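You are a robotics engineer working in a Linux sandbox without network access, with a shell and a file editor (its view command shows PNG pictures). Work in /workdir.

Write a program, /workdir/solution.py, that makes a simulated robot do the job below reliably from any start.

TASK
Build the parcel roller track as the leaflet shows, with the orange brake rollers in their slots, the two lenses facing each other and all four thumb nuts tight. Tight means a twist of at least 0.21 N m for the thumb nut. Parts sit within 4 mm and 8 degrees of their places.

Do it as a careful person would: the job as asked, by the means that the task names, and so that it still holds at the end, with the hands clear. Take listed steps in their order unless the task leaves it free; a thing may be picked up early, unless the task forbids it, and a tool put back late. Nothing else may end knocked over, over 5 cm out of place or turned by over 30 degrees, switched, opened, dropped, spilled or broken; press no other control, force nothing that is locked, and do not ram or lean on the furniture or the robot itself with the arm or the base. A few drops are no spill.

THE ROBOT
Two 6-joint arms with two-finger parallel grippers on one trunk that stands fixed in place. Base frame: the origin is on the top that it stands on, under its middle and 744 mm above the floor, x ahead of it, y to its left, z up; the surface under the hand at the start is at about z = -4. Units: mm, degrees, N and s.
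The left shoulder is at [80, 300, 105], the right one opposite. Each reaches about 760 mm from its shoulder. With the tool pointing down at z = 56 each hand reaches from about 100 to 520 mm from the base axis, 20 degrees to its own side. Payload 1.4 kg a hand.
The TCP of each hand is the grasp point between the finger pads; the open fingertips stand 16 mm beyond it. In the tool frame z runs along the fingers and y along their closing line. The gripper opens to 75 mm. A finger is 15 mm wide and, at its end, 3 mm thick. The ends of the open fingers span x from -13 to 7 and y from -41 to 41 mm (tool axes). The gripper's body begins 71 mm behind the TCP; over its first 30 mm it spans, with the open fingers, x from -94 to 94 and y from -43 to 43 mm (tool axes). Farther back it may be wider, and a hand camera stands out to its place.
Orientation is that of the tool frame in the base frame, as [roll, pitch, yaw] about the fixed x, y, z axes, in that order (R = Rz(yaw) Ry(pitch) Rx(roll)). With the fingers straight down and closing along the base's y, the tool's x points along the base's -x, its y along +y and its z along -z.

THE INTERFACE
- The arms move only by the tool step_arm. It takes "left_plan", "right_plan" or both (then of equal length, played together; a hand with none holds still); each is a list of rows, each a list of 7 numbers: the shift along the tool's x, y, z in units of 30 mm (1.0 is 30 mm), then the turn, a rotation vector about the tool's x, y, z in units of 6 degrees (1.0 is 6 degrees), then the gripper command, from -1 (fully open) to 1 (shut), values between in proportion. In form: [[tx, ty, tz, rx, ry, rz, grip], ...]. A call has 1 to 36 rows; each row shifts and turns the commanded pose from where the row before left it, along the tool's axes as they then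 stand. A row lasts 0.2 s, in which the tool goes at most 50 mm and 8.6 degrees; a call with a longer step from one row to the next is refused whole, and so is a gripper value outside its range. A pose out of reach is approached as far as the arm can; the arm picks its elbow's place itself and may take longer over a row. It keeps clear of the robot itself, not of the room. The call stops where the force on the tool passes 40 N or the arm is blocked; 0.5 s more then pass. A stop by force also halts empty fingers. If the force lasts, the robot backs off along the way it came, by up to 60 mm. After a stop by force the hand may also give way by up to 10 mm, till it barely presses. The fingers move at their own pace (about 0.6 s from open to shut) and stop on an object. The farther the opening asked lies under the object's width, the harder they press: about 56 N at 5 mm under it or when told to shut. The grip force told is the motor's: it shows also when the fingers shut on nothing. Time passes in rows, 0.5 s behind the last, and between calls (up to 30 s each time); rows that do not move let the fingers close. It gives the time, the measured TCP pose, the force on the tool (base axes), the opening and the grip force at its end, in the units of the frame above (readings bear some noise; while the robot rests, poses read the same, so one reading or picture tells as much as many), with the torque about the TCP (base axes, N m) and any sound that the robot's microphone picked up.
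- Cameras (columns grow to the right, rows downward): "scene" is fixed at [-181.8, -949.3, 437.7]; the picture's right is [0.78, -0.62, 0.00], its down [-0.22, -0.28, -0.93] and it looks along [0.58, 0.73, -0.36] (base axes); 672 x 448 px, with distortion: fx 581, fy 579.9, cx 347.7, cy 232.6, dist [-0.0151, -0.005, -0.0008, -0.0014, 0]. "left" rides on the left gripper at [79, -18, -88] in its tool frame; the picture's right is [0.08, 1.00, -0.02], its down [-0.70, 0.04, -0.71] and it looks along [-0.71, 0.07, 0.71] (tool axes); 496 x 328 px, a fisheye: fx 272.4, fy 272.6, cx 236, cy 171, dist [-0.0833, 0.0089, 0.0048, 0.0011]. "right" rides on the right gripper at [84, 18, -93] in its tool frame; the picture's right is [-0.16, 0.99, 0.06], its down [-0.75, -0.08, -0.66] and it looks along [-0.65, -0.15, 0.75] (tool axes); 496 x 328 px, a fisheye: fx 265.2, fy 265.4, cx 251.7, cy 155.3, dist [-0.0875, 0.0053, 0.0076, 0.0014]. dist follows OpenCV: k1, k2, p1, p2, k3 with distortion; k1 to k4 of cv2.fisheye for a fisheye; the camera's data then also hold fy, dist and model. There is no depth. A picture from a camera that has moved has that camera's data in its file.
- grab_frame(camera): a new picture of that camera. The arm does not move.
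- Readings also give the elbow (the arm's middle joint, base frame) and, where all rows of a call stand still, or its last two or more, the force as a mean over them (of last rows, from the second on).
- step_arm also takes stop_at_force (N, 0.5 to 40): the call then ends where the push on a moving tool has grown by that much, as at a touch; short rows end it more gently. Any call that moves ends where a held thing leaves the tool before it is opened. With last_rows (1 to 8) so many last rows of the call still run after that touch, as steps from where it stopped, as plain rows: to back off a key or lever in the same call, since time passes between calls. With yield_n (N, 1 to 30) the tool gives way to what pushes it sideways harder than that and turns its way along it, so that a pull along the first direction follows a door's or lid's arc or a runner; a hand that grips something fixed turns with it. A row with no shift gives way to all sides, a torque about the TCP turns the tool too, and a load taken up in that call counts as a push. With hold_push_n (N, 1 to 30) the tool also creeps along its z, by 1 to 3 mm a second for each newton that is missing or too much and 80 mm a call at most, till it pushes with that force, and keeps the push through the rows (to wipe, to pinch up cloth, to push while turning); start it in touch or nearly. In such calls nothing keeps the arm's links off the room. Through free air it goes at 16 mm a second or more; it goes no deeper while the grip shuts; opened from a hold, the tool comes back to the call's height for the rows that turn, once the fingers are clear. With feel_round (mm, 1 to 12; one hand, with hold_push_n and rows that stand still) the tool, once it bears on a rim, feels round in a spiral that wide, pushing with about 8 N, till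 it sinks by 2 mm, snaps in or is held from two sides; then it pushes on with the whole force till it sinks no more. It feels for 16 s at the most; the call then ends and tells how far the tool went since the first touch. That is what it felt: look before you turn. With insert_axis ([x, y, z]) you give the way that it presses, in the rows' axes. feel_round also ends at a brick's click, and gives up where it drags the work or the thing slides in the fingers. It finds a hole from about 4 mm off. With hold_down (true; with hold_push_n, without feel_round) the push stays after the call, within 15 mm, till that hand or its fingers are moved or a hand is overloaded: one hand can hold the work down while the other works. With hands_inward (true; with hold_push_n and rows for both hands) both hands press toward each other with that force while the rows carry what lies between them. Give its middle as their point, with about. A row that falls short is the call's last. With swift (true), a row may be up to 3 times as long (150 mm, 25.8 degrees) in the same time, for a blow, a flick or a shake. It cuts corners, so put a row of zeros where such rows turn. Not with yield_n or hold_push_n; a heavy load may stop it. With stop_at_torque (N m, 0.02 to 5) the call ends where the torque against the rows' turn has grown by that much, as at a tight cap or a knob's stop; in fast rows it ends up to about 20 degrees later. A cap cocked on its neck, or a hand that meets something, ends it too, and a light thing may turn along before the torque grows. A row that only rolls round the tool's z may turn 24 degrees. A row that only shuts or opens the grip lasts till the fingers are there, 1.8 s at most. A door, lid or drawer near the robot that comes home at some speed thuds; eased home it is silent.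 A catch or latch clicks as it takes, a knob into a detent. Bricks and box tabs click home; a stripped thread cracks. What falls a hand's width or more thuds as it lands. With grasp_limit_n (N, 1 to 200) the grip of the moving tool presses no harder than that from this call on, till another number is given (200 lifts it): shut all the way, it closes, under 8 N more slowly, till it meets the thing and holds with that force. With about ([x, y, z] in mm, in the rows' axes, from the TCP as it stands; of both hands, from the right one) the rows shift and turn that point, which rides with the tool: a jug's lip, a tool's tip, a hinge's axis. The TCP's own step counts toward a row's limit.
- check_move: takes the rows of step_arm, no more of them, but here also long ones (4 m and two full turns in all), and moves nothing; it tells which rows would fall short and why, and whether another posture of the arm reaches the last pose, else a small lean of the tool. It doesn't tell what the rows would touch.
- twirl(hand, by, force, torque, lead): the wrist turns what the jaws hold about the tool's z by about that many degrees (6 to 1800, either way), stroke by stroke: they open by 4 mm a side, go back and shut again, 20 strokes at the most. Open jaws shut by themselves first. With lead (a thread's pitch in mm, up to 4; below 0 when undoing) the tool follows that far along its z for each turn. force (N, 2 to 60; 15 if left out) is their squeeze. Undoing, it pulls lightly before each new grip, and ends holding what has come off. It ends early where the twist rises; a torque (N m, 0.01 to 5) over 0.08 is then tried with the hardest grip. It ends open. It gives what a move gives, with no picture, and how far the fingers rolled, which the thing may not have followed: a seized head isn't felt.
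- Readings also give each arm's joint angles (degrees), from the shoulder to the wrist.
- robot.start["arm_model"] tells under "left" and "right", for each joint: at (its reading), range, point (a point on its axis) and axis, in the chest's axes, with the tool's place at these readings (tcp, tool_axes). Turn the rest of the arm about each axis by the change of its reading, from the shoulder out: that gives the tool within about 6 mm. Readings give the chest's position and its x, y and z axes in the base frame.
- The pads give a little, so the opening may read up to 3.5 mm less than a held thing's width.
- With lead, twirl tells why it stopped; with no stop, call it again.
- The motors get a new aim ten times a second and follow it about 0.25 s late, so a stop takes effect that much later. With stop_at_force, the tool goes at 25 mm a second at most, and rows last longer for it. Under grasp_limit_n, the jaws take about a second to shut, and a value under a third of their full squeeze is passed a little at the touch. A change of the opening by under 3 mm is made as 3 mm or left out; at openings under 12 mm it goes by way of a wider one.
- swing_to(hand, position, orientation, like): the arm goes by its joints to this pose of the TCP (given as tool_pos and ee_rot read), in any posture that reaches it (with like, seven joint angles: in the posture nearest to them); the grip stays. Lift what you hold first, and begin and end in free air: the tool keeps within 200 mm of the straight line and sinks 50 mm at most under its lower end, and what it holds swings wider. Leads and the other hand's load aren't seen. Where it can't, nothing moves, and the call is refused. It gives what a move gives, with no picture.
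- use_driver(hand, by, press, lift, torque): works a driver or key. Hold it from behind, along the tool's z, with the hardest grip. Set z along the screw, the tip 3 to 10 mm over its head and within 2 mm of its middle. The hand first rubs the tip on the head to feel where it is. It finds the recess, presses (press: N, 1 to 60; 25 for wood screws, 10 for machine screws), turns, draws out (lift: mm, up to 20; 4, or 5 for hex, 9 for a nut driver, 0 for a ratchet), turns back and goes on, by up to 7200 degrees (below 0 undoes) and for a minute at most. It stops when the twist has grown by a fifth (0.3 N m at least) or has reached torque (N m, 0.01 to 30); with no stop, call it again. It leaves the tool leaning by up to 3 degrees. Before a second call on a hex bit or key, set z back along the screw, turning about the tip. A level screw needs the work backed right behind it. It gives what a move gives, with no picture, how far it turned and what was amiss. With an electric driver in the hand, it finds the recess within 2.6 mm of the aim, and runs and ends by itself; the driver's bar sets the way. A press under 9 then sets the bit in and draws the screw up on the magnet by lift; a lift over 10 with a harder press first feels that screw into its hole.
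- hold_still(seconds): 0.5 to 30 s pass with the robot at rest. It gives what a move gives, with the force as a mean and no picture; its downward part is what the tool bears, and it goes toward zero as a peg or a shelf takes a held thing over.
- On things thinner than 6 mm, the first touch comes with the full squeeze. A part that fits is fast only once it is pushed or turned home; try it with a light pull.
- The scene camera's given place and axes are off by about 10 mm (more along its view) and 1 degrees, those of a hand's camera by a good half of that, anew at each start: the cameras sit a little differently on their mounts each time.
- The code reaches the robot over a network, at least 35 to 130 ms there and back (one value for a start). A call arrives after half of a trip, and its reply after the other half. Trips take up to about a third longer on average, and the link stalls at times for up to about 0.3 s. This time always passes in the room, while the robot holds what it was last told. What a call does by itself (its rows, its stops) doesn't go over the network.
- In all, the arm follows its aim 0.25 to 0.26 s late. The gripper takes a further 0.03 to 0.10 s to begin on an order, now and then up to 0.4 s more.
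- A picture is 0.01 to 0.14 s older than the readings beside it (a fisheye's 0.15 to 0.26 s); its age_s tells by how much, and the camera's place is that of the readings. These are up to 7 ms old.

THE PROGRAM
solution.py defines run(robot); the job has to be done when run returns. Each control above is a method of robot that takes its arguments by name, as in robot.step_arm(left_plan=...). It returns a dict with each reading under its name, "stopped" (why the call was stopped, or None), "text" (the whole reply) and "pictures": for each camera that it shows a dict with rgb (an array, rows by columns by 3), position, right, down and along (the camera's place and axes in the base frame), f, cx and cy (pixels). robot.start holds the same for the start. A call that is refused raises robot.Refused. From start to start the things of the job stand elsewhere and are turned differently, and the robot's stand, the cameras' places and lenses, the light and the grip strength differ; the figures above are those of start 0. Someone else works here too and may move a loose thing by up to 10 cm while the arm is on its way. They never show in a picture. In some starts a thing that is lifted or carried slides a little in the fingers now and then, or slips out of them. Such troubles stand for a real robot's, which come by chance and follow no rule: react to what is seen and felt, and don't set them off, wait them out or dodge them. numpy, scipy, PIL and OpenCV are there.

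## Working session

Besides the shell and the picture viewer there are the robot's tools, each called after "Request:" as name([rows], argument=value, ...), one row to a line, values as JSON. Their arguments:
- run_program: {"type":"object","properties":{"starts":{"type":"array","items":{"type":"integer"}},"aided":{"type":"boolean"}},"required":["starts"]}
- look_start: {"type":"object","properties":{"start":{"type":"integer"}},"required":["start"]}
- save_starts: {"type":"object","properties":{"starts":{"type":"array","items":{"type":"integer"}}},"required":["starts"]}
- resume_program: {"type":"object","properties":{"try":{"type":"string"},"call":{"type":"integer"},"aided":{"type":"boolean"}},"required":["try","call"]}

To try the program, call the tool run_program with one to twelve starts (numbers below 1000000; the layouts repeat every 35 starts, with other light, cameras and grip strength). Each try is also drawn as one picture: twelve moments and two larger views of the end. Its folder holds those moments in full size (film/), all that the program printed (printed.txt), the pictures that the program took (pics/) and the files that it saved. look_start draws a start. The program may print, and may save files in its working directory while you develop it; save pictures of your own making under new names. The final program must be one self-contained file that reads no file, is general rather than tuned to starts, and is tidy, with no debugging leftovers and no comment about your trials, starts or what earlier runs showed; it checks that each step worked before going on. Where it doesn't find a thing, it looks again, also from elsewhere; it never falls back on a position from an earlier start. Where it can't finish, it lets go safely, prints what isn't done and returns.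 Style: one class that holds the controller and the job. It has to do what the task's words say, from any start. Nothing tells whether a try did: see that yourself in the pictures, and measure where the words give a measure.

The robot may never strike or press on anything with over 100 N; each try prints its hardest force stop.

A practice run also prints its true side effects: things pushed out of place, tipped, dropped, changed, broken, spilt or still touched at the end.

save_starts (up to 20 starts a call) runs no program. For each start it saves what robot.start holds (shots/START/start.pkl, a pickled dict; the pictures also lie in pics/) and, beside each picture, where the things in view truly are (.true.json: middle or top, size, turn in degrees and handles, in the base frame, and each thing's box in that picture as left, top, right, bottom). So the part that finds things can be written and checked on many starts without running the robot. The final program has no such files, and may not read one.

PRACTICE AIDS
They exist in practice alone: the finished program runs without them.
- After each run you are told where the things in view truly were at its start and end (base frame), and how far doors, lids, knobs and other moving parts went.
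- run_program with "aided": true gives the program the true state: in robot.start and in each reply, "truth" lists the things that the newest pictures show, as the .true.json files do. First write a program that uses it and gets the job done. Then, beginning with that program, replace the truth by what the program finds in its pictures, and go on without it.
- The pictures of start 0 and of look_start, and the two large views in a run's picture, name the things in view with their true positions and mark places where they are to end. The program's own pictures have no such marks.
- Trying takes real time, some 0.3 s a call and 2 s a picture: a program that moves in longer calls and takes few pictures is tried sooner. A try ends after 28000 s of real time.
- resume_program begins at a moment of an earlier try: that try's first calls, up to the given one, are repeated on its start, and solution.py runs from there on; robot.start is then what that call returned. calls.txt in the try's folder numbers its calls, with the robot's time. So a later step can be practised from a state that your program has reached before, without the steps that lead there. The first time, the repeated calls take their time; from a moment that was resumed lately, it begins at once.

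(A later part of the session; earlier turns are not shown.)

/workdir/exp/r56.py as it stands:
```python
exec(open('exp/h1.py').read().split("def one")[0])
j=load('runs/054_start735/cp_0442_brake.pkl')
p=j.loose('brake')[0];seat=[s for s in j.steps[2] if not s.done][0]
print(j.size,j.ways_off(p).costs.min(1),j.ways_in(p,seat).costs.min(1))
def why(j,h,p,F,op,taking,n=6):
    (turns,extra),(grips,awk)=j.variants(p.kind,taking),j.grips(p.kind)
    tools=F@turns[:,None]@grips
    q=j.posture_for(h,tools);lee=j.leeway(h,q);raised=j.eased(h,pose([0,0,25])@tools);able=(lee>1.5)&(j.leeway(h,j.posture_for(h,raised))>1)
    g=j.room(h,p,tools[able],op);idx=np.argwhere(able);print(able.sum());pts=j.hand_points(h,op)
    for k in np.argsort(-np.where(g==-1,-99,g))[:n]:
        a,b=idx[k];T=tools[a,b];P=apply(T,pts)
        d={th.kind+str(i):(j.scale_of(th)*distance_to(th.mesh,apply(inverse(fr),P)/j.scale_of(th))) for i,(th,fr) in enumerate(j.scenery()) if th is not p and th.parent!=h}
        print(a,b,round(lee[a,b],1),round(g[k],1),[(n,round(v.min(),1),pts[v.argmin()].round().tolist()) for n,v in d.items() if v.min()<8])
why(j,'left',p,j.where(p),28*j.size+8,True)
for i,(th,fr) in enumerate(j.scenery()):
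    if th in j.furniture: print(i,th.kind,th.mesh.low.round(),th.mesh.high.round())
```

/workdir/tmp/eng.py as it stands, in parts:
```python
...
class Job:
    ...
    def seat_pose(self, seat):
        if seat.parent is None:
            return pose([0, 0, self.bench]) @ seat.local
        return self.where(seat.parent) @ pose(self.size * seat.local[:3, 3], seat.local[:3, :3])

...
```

View /workdir/tmp/a.png

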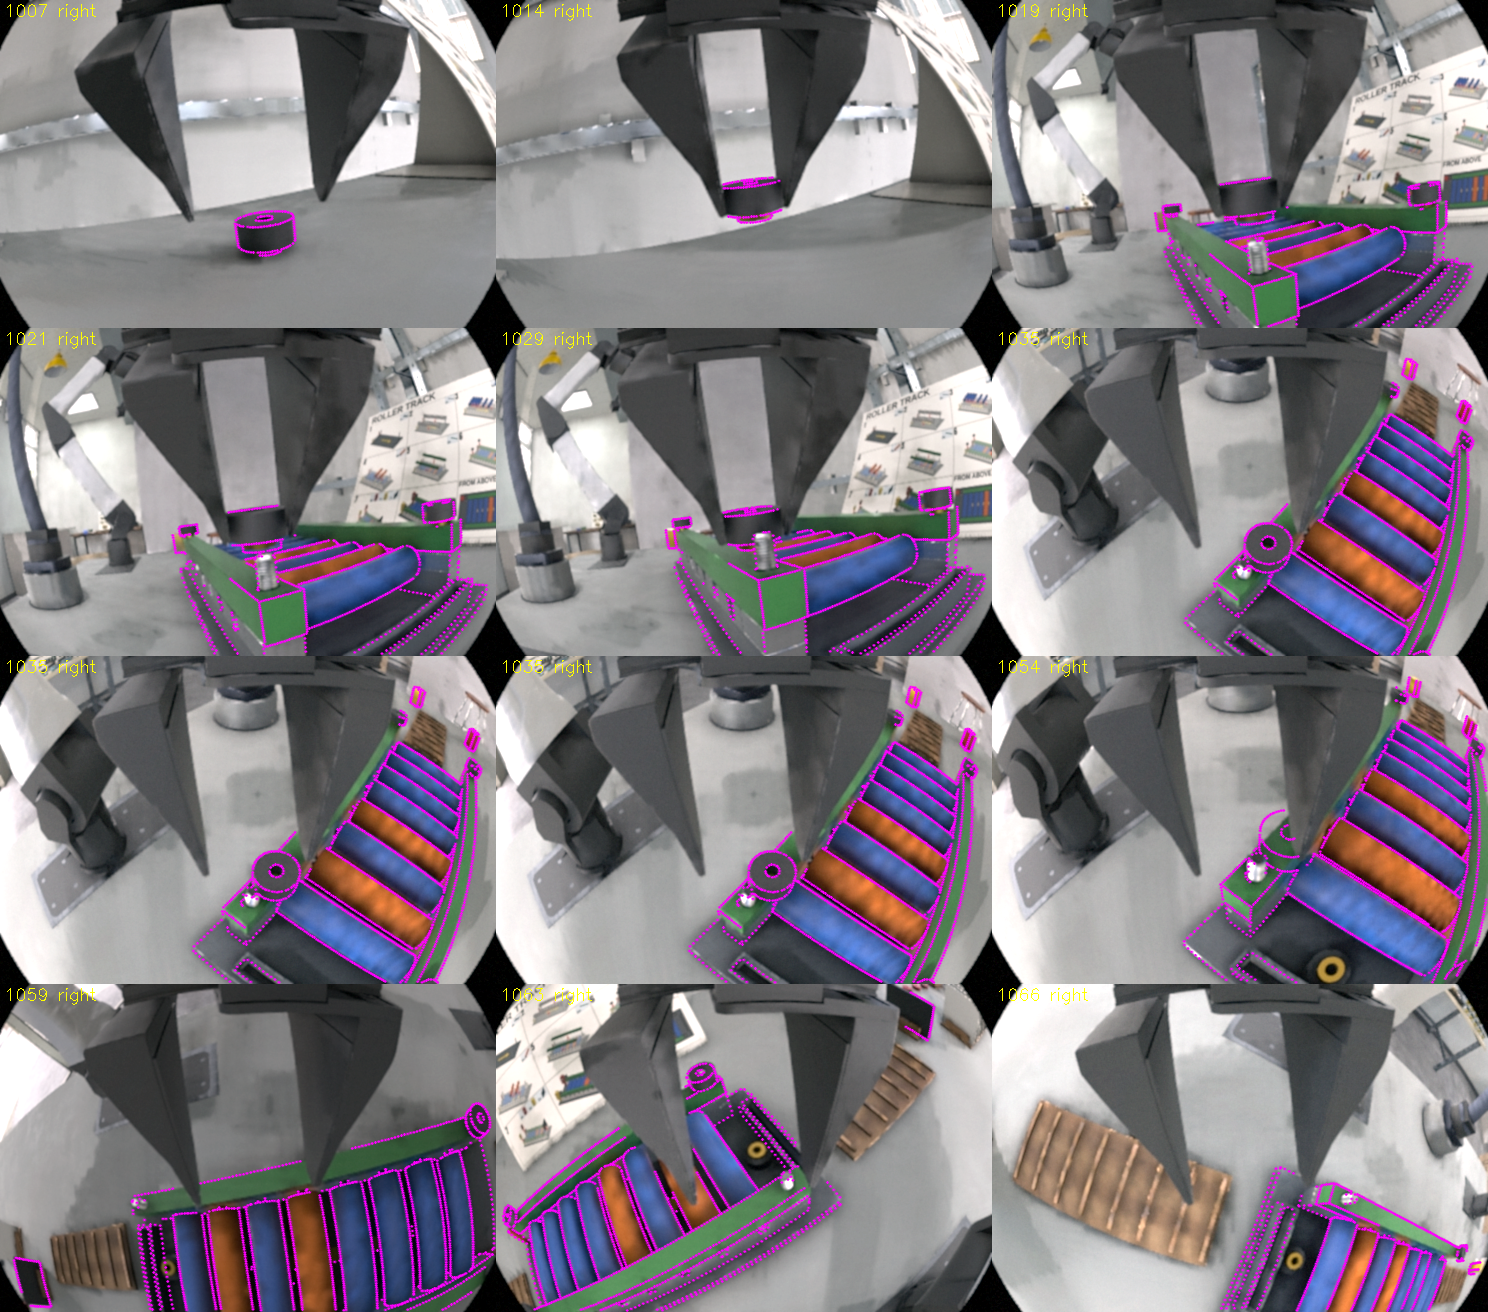

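```bash
cd /workdir; cat >> exp/r56.py <<'E'
why(j,'left',p,j.seat_pose(seat),28*j.size+3,False,4)
for s in j.steps[1]+j.steps[2]:
    if s.part: print(s.local[0,3],j.mean[s.part.delta].round(1),np.sqrt(np.diag(j.cov)[s.part.delta]).round(1))
E
OMP_NUM_THREADS=1 python3 exp/r56.py | tail -12; sed -n '/    def look(/,$p' src/20_vision.py; sed -n '/def rematch/,/^    def /p' src/20_vision.py | head -5; sed -n '/def allow_slip/,/^$/p;/def doubt/,/^$/p;/def attach/,/^$/p' src/*.py
```

```text
471
0 81 9.1 -0.0 [('roller5', np.float64(-0.0), [-2.0, -20.0, 8.0]), ('roller6', np.float64(1.7), [-2.0, 20.0, 8.0])]
0 80 15.5 -0.1 [('roller5', np.float64(-0.1), [8.0, -19.0, 8.0]), ('roller6', np.float64(1.7), [-2.0, 20.0, 8.0])]
0 15 11.1 -0.1 [('roller5', np.float64(-0.1), [-2.0, -20.0, 8.0]), ('roller6', np.float64(1.7), [-2.0, 20.0, 8.0])]
0 14 16.8 -0.1 [('roller5', np.float64(-0.1), [8.0, -19.0, 8.0]), ('roller6', np.float64(1.8), [-2.0, 20.0, 8.0])]
-126.0 [-1.6  1.4  0.2  1.7  0.1 -0.2] [0.1 0.1 0.1 0.8 0.  0. ]
-90.0 [-0.8  0.7  0.6 -0.2  0.2 -0.1] [0.1 0.1 0.1 1.  0.1 0.1]
-54.0 [-0.9  1.2  0.4 -1.9 -0.  -0.2] [0.  0.  0.  0.6 0.  0. ]
-18.0 [-1.4  0.5  0.4 -1.9  0.1 -0.2] [0.1 0.1 0.1 0.8 0.  0. ]
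54.0 [ 0.7  1.4  0.2  0.9  0.3 -0.3] [0.  0.  0.  0.7 0.  0. ]
126.0 [ 0.6  0.9  0.3 -1.5  0.4 -0.2] [0.1 0.  0.1 0.8 0.  0. ]
90.0 [ 0.5  0.2  0.7  0.  -0.2 -0.1] [0.3 0.1 0.5 1.  0.4 0.1]
    def look(self, hand, focus=None):
        """Takes a picture and fits all that is near to it. The hand's load and a part in focus may have moved a little."""
        shot = self.snap(hand)
        eye = self.where(self.arm[hand].camera)[:3, 3]
        for thing in sorted(self.parts, key=lambda thing: CLEAREST_FIRST.index(thing.kind)):
            if thing.parent == hand or thing is focus:
                thing.share = self.rematch(shot, thing, (0.25 * (thing.parent == hand), 2.5, 6))
            else:
                thing.share = self.match(shot, thing) if np.linalg.norm(self.where(thing)[:3, 3] - eye) < 450 else None
        return shot
    def rematch(self, shot, thing, amounts):
        """Fits a thing as if it had moved by each of some amounts. The farther off, the better it has to fit to be believed."""
        start, trials = (self.mean, self.cov), []
        corners = np.clip(box(*zip(thing.mesh.low, thing.mesh.high)), -50, 50)
        before = apply(self.where(thing), corners)
    def attach(self, thing, parent, local, spreads):
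        thing.parent, thing.local = parent, local
        self.loosen(thing.delta, spreads, keep=0.0)

    def allow_slip(self, part, spreads):
        """Adds doubt to a held part's pose: shifts and turns between the pads, in the tool's axes."""
        root = adjoint(inverse(part.local) @ pose(PADS)) * spreads
        self.cov[part.delta, part.delta] += root @ root.T

    def doubt(self, part, amount):
        """Allows for a part having moved by about so many mm."""
        if part.parent in HANDS:
            self.allow_slip(part, np.minimum(amount, [50, 0.5, 50, 0.5, 50, 0.5]) * [1, 0.2, 1.3, 0.6, 2.2, 0.5])
        elif part.parent is None:
            self.loosen(part.delta, self.lying(part.kind, amount))
        else:
            self.loosen(part.delta, amount * np.append(np.full(4, 0.7), np.full(2, min(40 / SIGNS[part.kind].reach, 1))))
```

```bash
cd /workdir; sed -n '/    def outline(/,/    def look(/p' src/20_vision.py | head -190; grep -n "    def " src/20_vision.py
```

```text
    def outline(self, shot, thing, stage):
        """Points on the edges of a thing that should show in a picture, with what should lie on either side."""
        number = [other is thing for other, _ in stage].index(True)
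        frame, shape, scale, lens = stage[number][1], thing.mesh, self.scale_of(thing), shot.lens
        eye = -frame[:3, 3] @ frame[:3, :3] / scale
        heights = shape.planes[:, :3] @ eye + shape.planes[:, 3]
        facing = heights[shape.edges[:, 2:]] > 0
        chosen = (facing[:, 0] != facing[:, 1]) | (facing.all(1) & shape.sharp)
        edges, crease = shape.edges[chosen], facing.all(1)[chosen]
        start, end = (apply(frame, shape.corners[edges[:, k]] * scale) for k in (0, 1))
        arcs = 2 * np.arcsin(np.linalg.norm(unit(start) - unit(end), axis=1) / 2) + 1e-9
        total = np.cumsum(arcs) * lens.focal[0]
        marks = np.arange(1, total[-1], np.clip(total[-1] / 350, 2.5, 5))
        which = np.searchsorted(total, marks)
        rest = (total[which] - marks) / lens.focal[0]
        pulls = np.sin([rest, arcs[which] - rest]) / np.linalg.norm([start[which], end[which]], axis=2)
        points = end[which] + (start - end)[which] * (pulls[0] / pulls.sum(0))[:, None]
        pixels = self.project(lens, points)
        shown = np.flatnonzero(self.sample(shot, "valid", pixels[None])[0] > 0.99) if len(pixels) else []
        if len(shown) < 8:
            return None
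        which, points, pixels = which[shown], points[shown], pixels[shown]
        along = unit(self.project(lens, points + 0.1 * unit(end - start)[which]) - pixels)
        normals = along[:, ::-1] * (1, -1)
        count, depth = len(points), np.linalg.norm(points, axis=1)
        hits = self.cast(stage, np.vstack([self.rays(lens, pixels - 1.8 * normals), self.rays(lens, pixels + 1.8 * normals),
                                           unit(points)]))
        depths, tones, faces = (array.reshape(3, count) for array in (hits.depth, hits.tone, hits.face))
        own = hits.thing.reshape(3, count) == number
        own &= shape.owners[np.where(own, faces, 0)] == shape.owners[edges[which, 2]]
        up = self.where(self.arm[shot.hand].camera)[2, :3]
        surface = np.where((hits.thing < 0)[:, None], up, hits.normal).reshape(3, count, 3)
        folded = (tones[0] == tones[1]) & ((surface[0] * surface[1]).sum(1) < CREASE)
        keep = (depths[2] > depth - 0.8) & (own | (depths > 0.95 * depth - 3))[:2].all(0) & own[:2].any(0)
        keep &= np.where(crease[which], folded & own[:2].all(0), (tones[0] != tones[1]) | folded)
        keep &= (tones[:2] != TONES.index("arm")).all(0)
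        slants = heights[edges[which, 2:]] * scale / depth[:, None]  # at a grazing angle paint mirrors and loses its colour
        painted = shape.sharp[chosen][which] & (shape.tones[edges[which, 2]] < len(HUES))
        keep &= ~(painted & ((slants > 0.025) & (slants < 0.2)).any(1))
        if keep.sum() < 8:
            return None
        shade = np.log(np.array([SHADES[tone] for tone in TONES])[tones] * (0.7 + 0.3 * surface @ up))
        flip = ~own[0]
        sign = np.where(flip, -1, 1)
        return Record(frame=frame, points=points[keep], pixels=pixels[keep], normals=(normals * sign[:, None])[keep],
                      inner=np.where(flip, tones[1], tones[0])[keep], outer=np.where(flip, tones[0], tones[1])[keep],
                      contrast=((shade[0] - shade[1]) * sign)[keep], edges=edges[which][keep])

    def edge_scores(self, shot, line, pixels, gap):
        """How much the picture looks like the expected edges (rows) at trial places (columns), from 0 to 1."""
        inside, outside = pixels - gap * line.normals[:, None], pixels + gap * line.normals[:, None]
        step = self.sample(shot, "light", inside) - self.sample(shot, "light", outside)
        trust = np.clip(line.contrast / 0.6, -1, 1)[:, None]
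        step = np.maximum(step * np.minimum(1, 1 + trust), -step * np.minimum(1, 1 - trust))
        scores = np.maximum(step ** 2 / (step ** 2 + 0.02), 0.7 * self.sample(shot, "vivid", outside))
        scores *= 1 - self.sample(shot, "vivid", inside)
        for tone, name in enumerate(HUES):
            rows = np.flatnonzero(line.inner == tone)
            if len(rows):
                within, beyond = (self.sample(shot, (name, "tint"), at[rows]) for at in (inside, outside))
                strong, weak = (self.sample(shot, "chroma", at[rows]) for at in (inside, outside))
                change = step[rows] ** 2 + (0.4 * np.log((strong + 8) / (weak + 8))) ** 2
                fold = within * beyond * change / (change + 0.02)
                beyond *= np.clip(3 * weak / (strong + 1) - 1.3, 0, 1)
                scores[rows] = np.where((line.outer[rows] == tone)[:, None], fold, within * (1 - beyond))
        return scores * (self.sample(shot, "valid", outside) > 0.99)

    def pixel_slopes(self, shot, line):
        """How each outline point moves in the picture with its thing's shift, turn (camera's axes) and size."""
        lever = line.points - line.frame[:3, 3]
        moves = np.concatenate([np.broadcast_to(np.eye(3), (len(lever), 3, 3)),
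                                np.radians(np.cross(np.eye(3), line.points[:, None])),
                                lever[:, None] / self.size], 1)
        return (self.project(shot.lens, line.points[:, None] + 1e-3 * moves) - line.pixels[:, None]) / 1e-3

    def seen_slopes(self, shot, thing):
        """How the thing's shift, turn and size as the camera sees them follow from the unknowns."""
        arm = self.arm[shot.hand]
        (camera, camera_slopes), (frame, slopes) = self.frame(arm.camera), self.frame(thing)
        slopes[:, arm.bias] = adjoint(frame) * (thing is arm.held)
        return np.vstack([adjoint(inverse(camera)) @ (slopes - camera_slopes), np.eye(1, len(self.mean))])

    def search(self, shot, line, slopes, root):
        """The likeliest of many trial poses, in units of the present doubt."""
        rows = np.unique(np.linspace(0, len(slopes) - 1, 130).astype(int))
        few = Record(**{name: getattr(line, name)[rows] for name in ("pixels", "normals", "inner", "outer", "contrast")})
        moves = np.einsum("nkc,kj->njc", slopes[rows], root)
        across = np.einsum("njc,nc->nj", moves, few.normals)
        spreads, ways = np.linalg.eigh(across.T @ across / len(rows))
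        spreads = np.sqrt(np.maximum(spreads, 1e-9))
        trials = self.random.normal(size=(int(np.clip(150 * spreads[-1], 200, 1500)), 7)) * np.minimum(spreads, 1.3) @ ways.T
        trials[0] = 0
        for gap in np.clip(spreads[-1] * np.array([0.5, 0.3, 0.15, 0]), 2, 5):
            scores = self.edge_scores(shot, few, few.pixels[:, None] + trials @ moves, gap).mean(0)
            best = trials[np.argsort(0.004 * (trials ** 2).sum(1) - scores)[:15]]
            jitter = self.random.normal(size=(240, 7)) * np.minimum(0.4 * gap / spreads, 0.4) @ ways.T
            trials = np.vstack([best, np.repeat(best, 16, 0) + jitter])
        return best[0]

    def edges_near(self, shot, line):
        """The picture's edges across each outline point: their offsets in pixels and how well they fit."""
        offsets = np.arange(-6, 6.1, 0.5)
        places = line.pixels[:, None] + offsets[:, None] * line.normals[:, None]
        along = line.normals[:, None, ::-1] * (1, -1)
        profile = sum(self.sample(shot, "rgb", places + shift * along) for shift in (-1, 0, 1)) / 3
        slope = np.linalg.norm(profile[:, 4:] + profile[:, 3:-1] - profile[:, 1:-3] - profile[:, :-4], axis=2)
        before, here, after = slope[:, :-2], slope[:, 1:-1], slope[:, 2:]
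        peak = (here > before) & (here >= after)
        found = offsets[3:-3] + 0.25 * peak * (after - before) / np.maximum(2 * here - before - after, 1e-6)
        strongest = cv2.dilate(here, np.ones((1, 11), np.uint8)) + 1e-6
        return found, self.edge_scores(shot, line, places[:, 3:-3], 2.0) * peak * (here / strongest) ** 2

    def match(self, shot, thing, need=0.3):
        """Fits one thing to a picture and updates the estimate. Returns the share of its outline that was found."""
        before = self.mean.copy()
        line = self.outline(shot, thing, self.stage(shot))
        if line is None:
            return None
        seen = self.seen_slopes(shot, thing)
        values, ways = np.linalg.eigh(seen @ self.cov @ seen.T)
        values = np.sqrt(np.maximum(values, 1e-12))
        root, gain = ways * values, self.cov @ seen.T @ (ways / values)
        slopes = self.pixel_slopes(shot, line)
        guess, moved = np.zeros(10), 0.0
        if np.linalg.norm(np.einsum("nkc,nc->nk", slopes, line.normals) @ root, axis=1).mean() > 1.2:
            guess[:7], moved = self.search(shot, line, slopes, root), np.inf
        for _ in range(3):
            if moved:
                self.mean = before + gain @ guess[:7]
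                line = self.outline(shot, thing, self.stage(shot))
                if line is None:
                    self.mean = before
                    return None
                slopes = self.pixel_slopes(shot, line)
            # The last three columns stand for blur that fattens or shifts the whole outline.
            rim = (line.inner != line.outer) * np.sign(line.contrast)
            design = np.column_stack([np.einsum("nkc,nc->nk", slopes, line.normals) @ root, 0.3 * rim, 0.15 * line.normals])
            found, fits = self.edges_near(shot, line)
            start = design[:, :7] @ guess[:7]
            found = found + start[:, None]
            noise = 0.6 ** 2 * max(1, len(found) / 70)
            for width in (2.5, 1.8, 1.3, 1.0, 0.8, 0.7, 0.7):
                votes = fits * np.exp(-0.5 * ((found - (design @ guess)[:, None]) / width) ** 2)
                support = votes.sum(1)
                weights = support ** 2 / (support ** 2 + 0.1) / noise
                information = design.T @ (design * weights[:, None]) + np.eye(10)
                guess = np.linalg.solve(information, design.T @ (weights * (votes * found).sum(1) / (support + 1e-9)))
            moved = np.abs(design[:, :7] @ guess[:7] - start).mean()
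            if moved < 1.0:
                break
        share, thing.points = float(np.minimum(support * 1.5, 1).mean()), len(support)
        self.report(shot, thing, line, share, guess, support)  # DEV
        if share < need or guess[:7] @ guess[:7] > 45:
            self.mean = before
            return 0.0
        self.mean = before + gain @ guess[:7]
        self.cov = self.cov - gain @ (np.eye(7) - np.linalg.inv(information)[:7, :7]) @ gain.T
        self.cov = (self.cov + self.cov.T) / 2
        if thing.kind in BLOCKS and share > 0.5:
            self.weigh_sides(shot, thing)
        return share

    def weigh_sides(self, shot, block):
        """Gathers evidence on which side of the sensor or the reflector bears the lens: there it lacks the body's colour."""
        stage, frame = self.stage(shot), inverse(self.where(self.arm[shot.hand].camera)) @ self.where(block)
        for side in range(4):
            face = frame @ pose(turn=rot([0, 0, 90 * side]))
            points = apply(face, self.size * box([12], (-2.5, 2.5), (KIT.lens_z - 2, KIT.lens_z + 2, 14, 20)))
            pixels, depths = self.project(shot.lens, points)[None], np.linalg.norm(points, axis=1)
            breadth = -unit(points[0]) @ face[:3, 0] * 2 * KIT.lens_r * shot.lens.focal[0] / depths[0]
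            if self.sample(shot, "valid", pixels).min() > 0.99 and (self.cast(stage, unit(points)).depth > depths - 4).all():
                lens, body = self.sample(shot, "chroma", pixels).reshape(2, 2, 2).mean((0, 2))
                block.sides[side] += np.clip(breadth / 5 - 0.8, 0, 2) * np.clip(2.6 - 4 * lens / (body + 1), -1, 1)

    def snap(self, hand):
        picture = self.robot.grab_frame(camera=hand)["pictures"][hand]
        self.read(hand, self.camera_pose(picture) @ inverse(self.arm[hand].camera.local))
        return self.develop(hand, picture)

    def rematch(self, shot, thing, amounts):
        """Fits a thing as if it had moved by each of some amounts. The farther off, the better it has to fit to be believed."""
        start, trials = (self.mean, self.cov), []
        corners = np.clip(box(*zip(thing.mesh.low, thing.mesh.high)), -50, 50)
        before = apply(self.where(thing), corners)
        for number, amount in enumerate(amounts):
            self.mean, self.cov = (array.copy() for array in start)
            self.doubt(thing, amount)
            share = self.match(shot, thing, need=0.4 if number else 0.3)
            moved = np.linalg.norm(apply(self.where(thing), corners) - before, axis=1).max()
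            trials.append(((share or 0) - (number > 0) * min(0.07 + 0.012 * moved, 0.2), share, self.mean, self.cov))
5:    def camera_pose(picture):
10:    def lens_of(picture):
17:    def project(lens, points):
24:    def rays(lens, pixels):
30:    def sample(shot, layer, pixels):
33:    def develop(self, hand, picture):
61:    def scenery(self, resting=None):
71:    def stage(self, shot):
81:    def cast(self, stage, rays):
105:    def outline(self, shot, thing, stage):
153:    def edge_scores(self, shot, line, pixels, gap):
172:    def pixel_slopes(self, shot, line):
180:    def seen_slopes(self, shot, thing):
187:    def search(self, shot, line, slopes, root):
204:    def edges_near(self, shot, line):
217:    def match(self, shot, thing, need=0.3):
267:    def weigh_sides(self, shot, block):
279:    def snap(self, hand):
284:    def rematch(self, shot, thing, amounts):
300:    def look(self, hand, focus=None):
```

```bash
cd /workdir; sed -n 294,299p src/20_vision.py; n=$(grep -n "doesn't go in" runs/054_start750/say.txt | cut -d: -f1); head -$n runs/054_start750/say.txt | tac | sed '/== nut/q' | tac | grep -vE " (in|near) " | cut -c1-150; tail -n +$n runs/054_start750/say.txt | head -22 | cut -c1-150
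```

```text
            trials.append(((share or 0) - (number > 0) * min(0.07 + 0.012 * moved, 0.2), share, self.mean, self.cov))
            if share is None or share > 0.85:
                break
        _, share, self.mean, self.cov = max(trials, key=lambda trial: trial[0])
        return share

1026 == nut left 13.1 [-0.41  0.   -0.91] [ 3.66  0.   19.15] [ 95.19 183.51] to [-156.   69.] True t 2086.7
1036 at grip 0.6 [-0.46  0.52 -0.84  0.22 -0.18  0.24]
1037 width 26.1 27.32
1039 held 0.76 [ 0.37 -0.02  0.85  0.14 -0.11 -0.05]
1042 hover [ 6.1  0.  44.9  6.1 -0.  46.3] sd 0.7 sh [0.59 0.4 ] [ 1.7  0.1  0.5  0.6 -3.5 -0.1] [ 0. -0. -0.] [1.7, -0.1, 0.8]
1048 set [-0.6  0.4 18.1 -0.3  0.2 18.6] sd 0.7 sh [0.77 0.59] [ 2.6  0.3 -0.9  0.9 -5.2 -0.2] [-0.  -0.1 -0. ] [-0.5, 1.1, 0.0]
1051 sunk7 [ 0.  -0.2 12.5 -0.2 -0.1 12. ] sd 0.7 sh [0.71 0.46] [ 2.6  0.4 -1.   1.  -5.4 -0.2] [-0.1 -0.1 -0. ] [0.7, 0.8, 1.0]
1053 sunk7 [ 0.1 -0.1 12.5 -0.1 -0.1 12.1] sd 0.7 sh [0.68 0.43] [ 2.6  0.4 -1.   1.1 -5.4 -0.2] [-0.1 -0.1 -0. ] [-0.3, 0.1, 0.6]
1060 set [-0.7  0.9 17.1 -0.1  0.6 16.7] sd 0.8 sh [0.67 0.41] [ 2.8  0.4 -1.3  1.  -5.8 -0.1] [-0.1 -0.1 -0. ] [-0.9, -0.2, -0.1]
1063 sunk7 [-0.9  0.9 12.  -0.9  0.9 11.9] sd 0.7 sh [0.76 0.51] [ 2.7  0.4 -1.2  1.  -6.2 -0.1] [-0.1 -0.1 -0. ] [-0.8, 0.1, 0.3]
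1065 sunk7 [-0.7  0.8 12.4 -0.8  0.8 12.2] sd 0.7 sh [0.72 0.47] [ 2.7  0.4 -1.1  1.1 -6.3 -0.2] [-0.1 -0.1 -0. ] [1.4, -0.4, 1.5]
1070 watch2 [-0.3 -1.  25.1 -0.2 -1.  24.7] sd 0.6 sh [0.71 0.77] [ 2.9  0.4  0.7  1.6 -5.5 -0.2] [-0.6 -1.5 -0.2] [-1.0, 0.8, -0.6]
1073 set [ 1.  -0.7 16.7  1.5 -1.  16.5] sd 0.5 sh [0.67 0.77] [ 2.5  0.4  1.   1.6 -5.2 -0.2] [-0.2 -1.9 -0.4] [-1.9, 0.6, -0.6]
1077 sunk7 [ 1.2 -1.2 15.   1.1 -1.1 14.5] sd 0.4 sh [0.79 0.77] [ 2.3  0.4  1.1  1.8 -5.  -0.2] [-0.1 -2.1 -0.5] [-1.5, 1.2, 1.3]
1080 sunk7 [ 1.2 -1.2 15.1  1.1 -1.2 14.7] sd 0.4 sh [0.78 0.79] [ 2.2  0.4  1.4  1.9 -5.  -0.2] [ 0.  -2.2 -0.6] [-1.8, 0.4, -0.6]
1085 set [ 0.7  0.6 18.   0.6  0.7 18.3] sd 0.4 sh [0.69 0.79] [ 2.1  0.4  1.1  2.1 -5.3 -0.2] [ 0.1 -2.1 -0.8] [-1.5, 1.0, -0.8]
1089 sunk7 [ 3.   2.1 15.   2.9  2.1 14.4] sd 0.4 sh [0.75 0.8 ] [ 2.2  0.4  1.5  2.2 -5.2 -0.1] [ 0.1 -2.1 -0.9] [2.7, 0.2, 2.4]
1092 sunk7 [ 1.1  1.  15.2  1.4  0.9 13.9] sd 0.4 sh [0.69 0.8 ] [ 2.   0.4  1.4  2.2 -5.1 -0.1] [ 0.2 -2.1 -1. ] [-0.6, 0.5, 0.2]
1099 set [-1.6 -1.2 18.2 -1.4 -1.2 17.9] sd 0.7 sh [0.73 0.81] [ 2.   0.4  1.4  2.3 -5.1 -0. ] [ 0.2 -2.1 -1.2] [1.4, -1.1, 0.2]
1103 sunk7 [-3.9 -3.1 15.2 -3.8 -3.1 14.8] sd 0.4 sh [0.77 0.81] [ 2.   0.4  1.4  2.5 -4.7 -0. ] [ 0.3 -2.  -1.3] [0.1, -0.7, 1.8]
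1106 sunk7 [-3.6 -3.4 15.3 -3.8 -3.2 14.9] sd 0.4 sh [0.87 0.82] [ 1.9  0.4  1.4  2.5 -4.8 -0.1] [ 0.3 -2.  -1.4] [0.0, 0.3, 2.5]
1111 watch2 [ 3.6  1.4 22.1  3.5  1.4 22.1] sd 0.4 sh [0.91 0.72] [ 1.8  0.4  1.3  2.7 -4.6 -0. ] [ 0.4 -2.  -1.6] [0.4, -0.1, -0.3]
1112 EXTRA step_arm {'left hand out of reach, approached as far as the arm can': 'row 1 (row 1: the arm would meet the other arm; short by 6.0 mm and 
1114 EXTRA step_arm {'left hand out of reach, approached as far as the arm can': 'row 1 (row 1: the arm would meet the other arm; short by 4.0 mm and 
1116 EXTRA step_arm {'left hand out of reach, approached as far as the arm can': 'row 1 (row 1: the arm would meet the other arm; short by 4.0 mm and 
1120 EXTRA step_arm {'left hand out of reach, approached as far as the arm can': 'row 1 (row 1: the arm would meet the other arm; short by 11.0 mm and
1122 EXTRA step_arm {'left hand out of reach, approached as far as the arm can': 'row 1 (row 1: the arm would meet the other arm; short by 12.0 mm and
1124 EXTRA step_arm {'left hand out of reach, approached as far as the arm can': 'row 1 (row 1: the arm would meet the other arm; short by 13.0 mm and
1126 EXTRA step_arm {'left hand out of reach, approached as far as the arm can': 'row 1 (row 1: the arm would meet the other arm; short by 13.0 mm and
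1128 EXTRA step_arm {'left hand out of reach, approached as far as the arm can': 'row 1 (row 1: the arm would meet the other arm; short by 12.0 mm and
1130 EXTRA step_arm {'left hand out of reach, approached as far as the arm can': 'row 1 (row 1: the arm would meet the other arm; short by 12.0 mm and
1131 set [ 3.7  1.4 22.5  3.6  1.4 22.4] sd 0.7 sh [0.88 0.67] [ 1.7  0.4  1.3  2.7 -4.1 -0. ] [ 0.4 -2.  -1.7] [0.2, -0.3, -0.5]
1132 EXTRA step_arm {'left hand out of reach, approached as far as the arm can': 'row 1 (row 1: the arm would meet the other arm; short by 8.0 mm and 
1134 EXTRA step_arm {'left hand out of reach, approached as far as the arm can': 'row 1 (row 1: the arm would meet the other arm; short by 3.0 mm and 
1137 sunk7 [ 2.8  1.5 18.8  2.7  1.5 18.6] sd 0.3 sh [0.81 0.68] [ 1.7  0.4  1.1  2.8 -4.   0. ] [ 0.4 -2.  -1.9] [-0.5, 0.9, -0.6]
1138 EXTRA step_arm {'left hand out of reach, approached as far as the arm can': 'row 1 (row 1: the arm would meet the other arm; short by 9.0 mm and 
1141 sunk7 [ 2.8  1.5 18.8  2.8  1.5 18.7] sd 0.3 sh [0.83 0.67] [ 1.8  0.4  1.2  2.8 -4.2 -0.1] [ 0.5 -2.  -2. ] [-0.1, 0.5, -0.3]
1144 EXTRA step_arm {'left hand out of reach, approached as far as the arm can': 'row 1 (row 1: the arm would meet the other arm; short by 10.0 mm and
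1146 EXTRA step_arm {'left hand out of reach, approached as far as the arm can': 'row 1 (row 1: the arm would meet the other arm; short by 10.0 mm and
1148 EXTRA step_arm {'left hand out of reach, approached as far as the arm can': 'row 1 (row 1: the arm would meet the other arm; short by 11.0 mm and
1152 EXTRA step_arm {'left hand out of reach, approached as far as the arm can': 'row 1 (row 1: the arm would meet the other arm; short by 10.0 mm and
1154 EXTRA step_arm {'left hand out of reach, approached as far as the arm can': 'row 1 (row 1: the arm would meet the other arm; short by 11.0 mm and
1156 EXTRA step_arm {'left hand out of reach, approached as far as the arm can': 'row 1 (row 1: the arm would meet the other arm; short by 11.0 mm and
1158 EXTRA step_arm {'left hand out of reach, approached as far as the arm can': 'row 1 (row 1: the arm would meet the other arm; short by 9.0 mm and 
1160 EXTRA step_arm {'left hand out of reach, approached as far as the arm can': 'row 1 (row 1: the arm would meet the other arm; short by 9.0 mm and 
1162 EXTRA step_arm {'left hand out of reach, approached as far as the arm can': 'row 1 (row 1: the arm would meet the other arm; short by 9.0 mm and 
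1163 set [-2.3 -2.3 21.6 -2.2 -2.3 21.6] sd 0.6 sh [0.82 0.71] [ 1.7  0.3  1.3  2.7 -4.1 -0.1] [ 0.5 -2.  -2. ] [1.4, 0.6, -0.5]
1164 EXTRA step_arm {'left hand out of reach, approached as far as the arm can': 'row 1 (row 1: the arm would meet the other arm; short by 12.0 mm and
1166 EXTRA step_arm {'left hand out of reach, approached as far as the arm can': 'row 1 (row 1: the arm would meet the other arm; short by 14.0 mm and
1169 sunk7 [-2.3 -2.6 22.3 -2.2 -2.6 22.3] sd 0.3 sh [0.86 0.68] [ 1.6  0.3  1.2  2.5 -4.1 -0.2] [ 0.6 -2.  -2.1] [-0.3, 1.3, -0.6]
1170 EXTRA step_arm {'left hand out of reach, approached as far as the arm can': 'row 1 (row 1: the arm would meet the other arm; short by 13.0 mm and
1173 sunk7 [-2.2 -2.6 22.5 -2.1 -2.7 22.5] sd 0.3 sh [0.8  0.69] [ 1.6  0.3  1.   2.5 -4.2 -0.2] [ 0.6 -2.  -2.1] [0.0, -0.3, 0.1]
1186 set [ 0.5  2.4 28.6  1.1  2.1 28.4] sd 1.1 sh [0.84 0.62] [ 1.6  0.3  0.9  2.7 -3.4 -0.3] [ 0.6 -2.  -2.3] [3.0, -1.6, -0.2]
1190 sunk7 [ 1.5  4.3 13.6  1.2  4.4 13.9] sd 0.3 sh [0.82 0.7 ] [ 1.5  0.3  0.8  2.7 -3.5 -0.3] [ 0.6 -2.  -2.4] [1.8, -0.1, -1.2]
1193 sunk7 [-0.3  2.1 17.7  0.2  1.8 17. ] sd 0.3 sh [0.9  0.68] [ 1.4  0.4  0.7  2.8 -2.5 -0.4] [ 0.7 -2.  -2.5] [1.5, -0.1, -0.8]
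1198 watch2 [ 2.   5.3 28.   1.7  5.5 28.5] sd 0.4 sh [0.9 0.6] [ 1.4  0.4  1.1  3.1 -2.8 -0.3] [ 0.7 -2.  -2.5] [0.7, 0.7, -1.7]
1209 set [ 2.5  1.4 33.2  3.6  0.9 32.7] sd 1.2 sh [0.71 0.6 ] [ 1.5  0.5  0.8  3.1 -3.2 -0.4] [ 0.7 -2.  -2.5] [2.9, -2.4, -0.6]
1213 sunk7 [ 0.3  0.2 27.3  0.3  0.2 27.4] sd 0.3 sh [0.93 0.59] [ 1.4  0.5  0.6  3.1 -3.3 -0.5] [ 0.7 -2.  -2.6] [-1.3, 0.1, -0.8]
1216 sunk7 [ 2.2  1.7 27.3  1.8  1.8 27.5] sd 0.3 sh [0.83 0.59] [ 1.4  0.5  0.8  3.1 -3.7 -0.6] [ 0.7 -1.9 -2.6] [1.9, -1.0, 0.8]
1216 TROUBLE the nut doesn't go in
1216 TROUBLE the nut doesn't go in
1228 TROUBLE the nut was set down, to be sought afresh
1239 find [('nut', 0.58), ('nut', 0.04)]
1239 == nut right 2.55 [ 0.21  0.   -0.98] [-1.87  0.   19.72] [258.12 126.24] to [-156.   69.] True t 2384.0
1250 at grip 0.64 [-0.62  0.47 -1.26 -0.16 -0.58  0.13]
1251 width 25.9 27.29
1253 held 0.82 [ 0.22 -0.15  1.26  0.04 -0.28 -0.01]
1256 hover [-0.9  0.1 43.2 -0.8  0.  42.7] sd 0.7 sh [0.79 0.64] [ 0.  -0.1  1.3  0.2  0.2  0. ] [ 0.   0.4 -0. ] [0.7, -0.2, 0.0]
1258 near [ 0.2 -1.  21.3  0.1 -1.  21.1] sd 0.7 sh [0.81 0.62] [ 0.  -0.1  1.3  0.3  0.1  0. ] [ 0.   0.4 -0. ] [1.1, -0.2, 0.0]
1261 set [ 0.8  0.2 17.9 -0.2  0.3 17.5] sd 0.7 sh [0.83 0.58] [-0.  -0.1  1.3  0.3  0.5 -0. ] [ 0.   0.4 -0. ] [1.3, 0.2, -0.9]
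1262 in [ 0.7 -0.2 13.8 -0.3 -0.1 13.2] sd 0.8 sh [0.83 0.58] [-0.  -0.1  1.3  0.3  0.5 -0. ] [ 0.   0.4 -0. ] [-0.7, -1.2, -2.0]
1264 sunk7 [-0.7  0.7  7.  -0.5  0.6  7. ] sd 0.7 sh [0.77 0.6 ] [-0.1 -0.1  1.2  0.3  0.6 -0. ] [ 0.   0.4 -0. ] [1.4, -0.1, -0.2]
1267 down [-0.7  0.5  7.2 -0.7  0.5  7.2] sd 0.7 sh [0.81 0.63] [-0.2 -0.1  1.3  0.3  0.7 -0.1] [ 0.   0.4 -0. ] [-0.1, 0.9, 0.0]
1270 after 0 0.68 [-0.12 -0.52  0.41  0.19  0.2   0.05] base [-46.59  -2.71   0.     0.     0.     0.35]
1270 == strokes right [ 0.  0. -1.] [-105. -335.]
1277 stroke False 230.0 [-0.59 -0.13  0.97 -0.14  0.01 -1.36] 25.1
1282   nut 0.71 7.95 [-46.    -2.67   0.     0.     0.     0.2 ]
1285 stroke False 460.0 [ 0.5  -1.28  0.87 -0.3   0.25 -1.6 ] 25.1
1291   nut 0.74 7.34 [-45.77  -2.44   0.     0.     0.     0.16]
1294 stroke False 690.0 [-0.24 -1.25  0.53 -0.25 -0.07 -1.74] 25.0
1299   nut 0.74 6.29 [-45.58  -2.31   0.     0.     0.     0.14]
1302 stroke False 920.0 [ 0.42 -1.59  0.45 -0.33 -0.04 -1.57] 25.1
```

```bash
cd /workdir; grep -c "meet the other arm" runs/0[345]*/say.txt | grep -v ":0"; n=$(grep -n "doesn't go in" runs/054_start737/say.txt | head -1| cut -d: -f1); head -$n runs/054_start737/say.txt | tac | sed '/== bar/q' | tac | grep -vE " (in|near) " | cut -c1-140 | head -32; grep -E "== (bar|stop)|TROUBLE" runs/054_start737/say.txt | cut -c1-150
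```

```text
runs/054_start750/say.txt:24
522 == bar left 5.27 [-0.1   0.   -0.99] [ 1.05  0.   23.33] [555.55 111.68] to [  0. -69.] True t 952.4
532 at grip 0.95 [-0.46  0.18 -0.6  -0.27  0.29  0.49]
533 width 18.2 18.53
535 held 0.82 [-0.69  0.5  -0.41  0.62  1.81  0.33]
539 hover [-0.1  0.7 55.2  0.7  1.1 72.7] sd 1.2 sh [0.92 0.47] [-0.9  0.5 -0.6 -0.   1.8  0.3] [-0.1 -0.2  0.1] [-0.7, 3.0, -2.5]
541 watch1 [-0.6  0.8 46.2 -0.5  0.8 44.2] sd 1.2 sh [0.91 0.56] [-0.9  0.1 -0.5 -0.9  2.2  0.4] [-0.1 -0.2  0.1] [0.8, -0.4, -0.7]
549 set [ 0.   0.4 40.4 -0.5  0.5 41. ] sd 1.3 sh [0.89 0.61] [-0.9  0.3 -0.7 -0.4  2.2  0.3] [-0.1 -0.2  0.1] [0.0, 0.0, -2.0]
552 sunk29 [-1.2  8.5 40.4 -0.6  8.6 31.7] sd 1.2 sh [0.92 0.61] [-0.8  0.2 -0.4 -0.6  2.4  0.4] [-0.1 -0.2  0.1] [1.2, -2.9, 2.0]
554 sunk29 [-1.4  9.2 39.8 -0.8  9.2 28.7] sd 1.2 sh [0.9  0.63] [-0.8  0.1 -0.1 -0.9  2.3  0.4] [-0.1 -0.2  0.1] [0.4, -1.5, 5.2]
561 set [-0.3 -0.3 40.5 -0.7 -0.2 39.1] sd 1.6 sh [0.89 0.57] [-0.9  0.2 -0.4 -0.8  2.2  0.3] [-0.1 -0.2  0.1] [-0.1, 2.0, -2.2]
564 sunk29 [ 0.2  8.3 39.4 -1.2  8.7 30.1] sd 1.3 sh [0.89 0.51] [-0.9  0.1 -0.1 -0.9  2.4  0.3] [-0.1 -0.1  0.1] [0.0, 1.2, -1.0]
566 sunk29 [-0.2  8.5 39.7 -1.7  8.9 29.6] sd 1.3 sh [0.91 0.53] [-0.9 -0.1  0.2 -1.2  2.4  0.4] [-0.1 -0.2  0.1] [-0.5, 0.3, 2.3]
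568 watch1 [-0.7  1.1 42.   0.   0.9 42.4] sd 1.3 sh [0.88 0.52] [-0.8  0.1 -0.2 -0.9  2.2  0.2] [-0.1 -0.1  0.1] [0.8, 0.8, -2.5]
572 set [-0.   0.3 40.4  0.4  0.3 40.8] sd 1.4 sh [0.92 0.55] [-0.8  0.2 -0.4 -0.7  2.1  0.2] [-0.1 -0.1  0.1] [-0.1, 0.9, -1.4]
575 sunk29 [-1.5  7.7 38.2 -1.6  7.8 29.3] sd 1.3 sh [0.91 0.54] [-0.9  0.1 -0.2 -0.8  2.4  0.3] [-0.1 -0.1  0.1] [1.0, -2.6, 1.4]
577 sunk29 [-1.6  7.8 38.9 -1.8  8.  29.4] sd 1.3 sh [0.91 0.52] [-0.9  0.   0.  -1.   2.5  0.3] [-0.1 -0.1  0.1] [0.8, 0.4, 2.6]
587 set [ 0.4 -0.6 40.9  0.8 -0.6 38.3] sd 1.6 sh [0.92 0.53] [-0.7  0.2 -0.3 -0.6  2.2  0.3] [-0.1 -0.1  0.1] [1.1, -0.1, -0.9]
590 sunk29 [ 2.5  5.1 36.4 -2.9  6.1 30. ] sd 1.4 sh [0.9  0.35] [-0.7  0.2 -0.1 -0.7  2.4  0.3] [-0.1 -0.1  0.1] [0.5, -2.0, 0.5]
592 sunk29 [-0.4  5.7 37.6 -4.7  6.6 29.8] sd 1.4 sh [0.91 0.  ] [-0.7  0.1  0.1 -0.9  2.5  0.3] [-0.1 -0.1  0.1] [0.1, -0.6, -0.2]
603 set [-0.8 -0.5 42.   0.1 -0.6 39.3] sd 1.5 sh [0.91 0.55] [-0.4  0.1  0.1 -0.7  2.4  0.3] [-0.1 -0.1  0.1] [0.6, 0.8, -1.6]
606 sunk29 [-1.2  5.5 38.3 -2.8  5.8 32.6] sd 1.4 sh [0.93 0.63] [-0.5  0.   0.2 -0.9  2.5  0.3] [-0.1 -0.1  0.1] [0.1, 0.5, -0.1]
608 sunk29 [-1.1  5.8 38.  -2.1  6.  30.9] sd 1.4 sh [0.93 0.58] [-0.5 -0.1  0.3 -1.1  2.3  0.3] [-0.1 -0.1  0.1] [1.3, -3.0, 2.6]
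610 watch1 [-1.3  0.  44.8 -2.   0.1 43.6] sd 1.5 sh [0.86 0.62] [-0.4 -0.   0.2 -1.   2.4  0.2] [-0.1 -0.1  0.1] [-0.2, 0.4, -1.3]
617 set [ 0.2  0.3 43.  -0.4  0.4 39.5] sd 1.6 sh [0.93 0.55] [-0.3  0.1 -0.2 -0.7  2.3  0.2] [-0.1 -0.1  0.1] [-0.2, -2.1, -1.5]
620 sunk29 [-2.   4.7 37.9 -2.1  4.8 31.8] sd 1.5 sh [0.93 0.64] [-0.4  0.   0.  -0.9  2.4  0.3] [-0.1 -0.1  0.1] [0.6, -1.3, -0.5]
622 sunk29 [-0.4  4.8 37.9 -0.6  4.9 30.4] sd 1.5 sh [0.87 0.68] [-0.3  0.1 -0.1 -0.8  2.4  0.2] [-0.  -0.1  0.1] [0.3, -0.7, 1.6]
634 set [-0.1 -0.4 43.4  0.1 -0.4 39.8] sd 1.8 sh [0.92 0.55] [-0.1  0.1  0.  -0.8  2.4  0.2] [-0.  -0.1  0.1] [0.1, -1.0, -1.1]
637 sunk29 [ 0.9  6.2 37.1  1.4  6.2 32.6] sd 1.5 sh [0.91 0.53] [-0.1  0.2 -0.1 -0.7  2.3  0.2] [-0.  -0.1  0.1] [0.2, -0.8, 0.4]
639 sunk29 [ 0.8  6.4 36.5  0.9  6.4 31.6] sd 1.6 sh [0.89 0.57] [-0.1  0.2 -0.3 -0.7  2.2  0.2] [-0.  -0.1  0.1] [0.0, -0.2, 1.4]
649 set [-0.1  0.2 43.4 -0.2  0.3 39.8] sd 1.8 sh [0.91 0.5 ] [-0.   0.3 -0.6 -0.4  2.3  0.2] [-0.  -0.1  0.1] [0.8, -0.5, -0.3]
652 sunk29 [-1.1  4.8 37.1 -2.8  5.1 32.3] sd 1.6 sh [0.91 0.59] [ 0.1  0.2 -0.2 -0.6  2.4  0.3] [-0.  -0.1  0.1] [1.3, -2.4, -0.6]
654 sunk29 [-0.4  4.9 37.   0.8  4.7 31.1] sd 1.6 sh [0.88 0.6 ] [ 0.2  0.2 -0.2 -0.5  2.4  0.2] [-0.  -0.1  0.1] [1.3, -0.6, 1.7]
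478 == bar right 2.75 [ 0.  0. -1.] [-0.    0.   23.37] [ 446.86 -305.23] to [ 0. 69.] True t 871.5
522 == bar left 5.27 [-0.1   0.   -0.99] [ 1.05  0.   23.33] [555.55 111.68] to [  0. -69.] True t 952.4
670 TROUBLE the bar doesn't go in
683 TROUBLE the bar was set down, to be sought afresh
694 == bar left 5.67 [ 0.41  0.   -0.91] [-4.07  0.   22.52] [457.81 186.26] to [  0. -69.] True t 1231.5
861 TROUBLE the bar doesn't go in
873 TROUBLE the bar was set down, to be sought afresh
886 == bar right 2.9 [ 0.  0. -1.] [-0.    0.   23.38] [400.47 -46.57] to [  0. -69.] True t 1510.1
1532 == stop right 0.91 [ 0.  0. -1.] [-0.    0.   66.76] [ 103.87 -485.42] to [186.   0.] True t 3008.6
1580 TROUBLE the stop doesn't sit right
1580 == stop right 1.0 [ 0.1   0.   -0.99] [-0.52  0.   66.73] [ 202.28 -229.1 ] to [186.   0.] True t 3095.9
```

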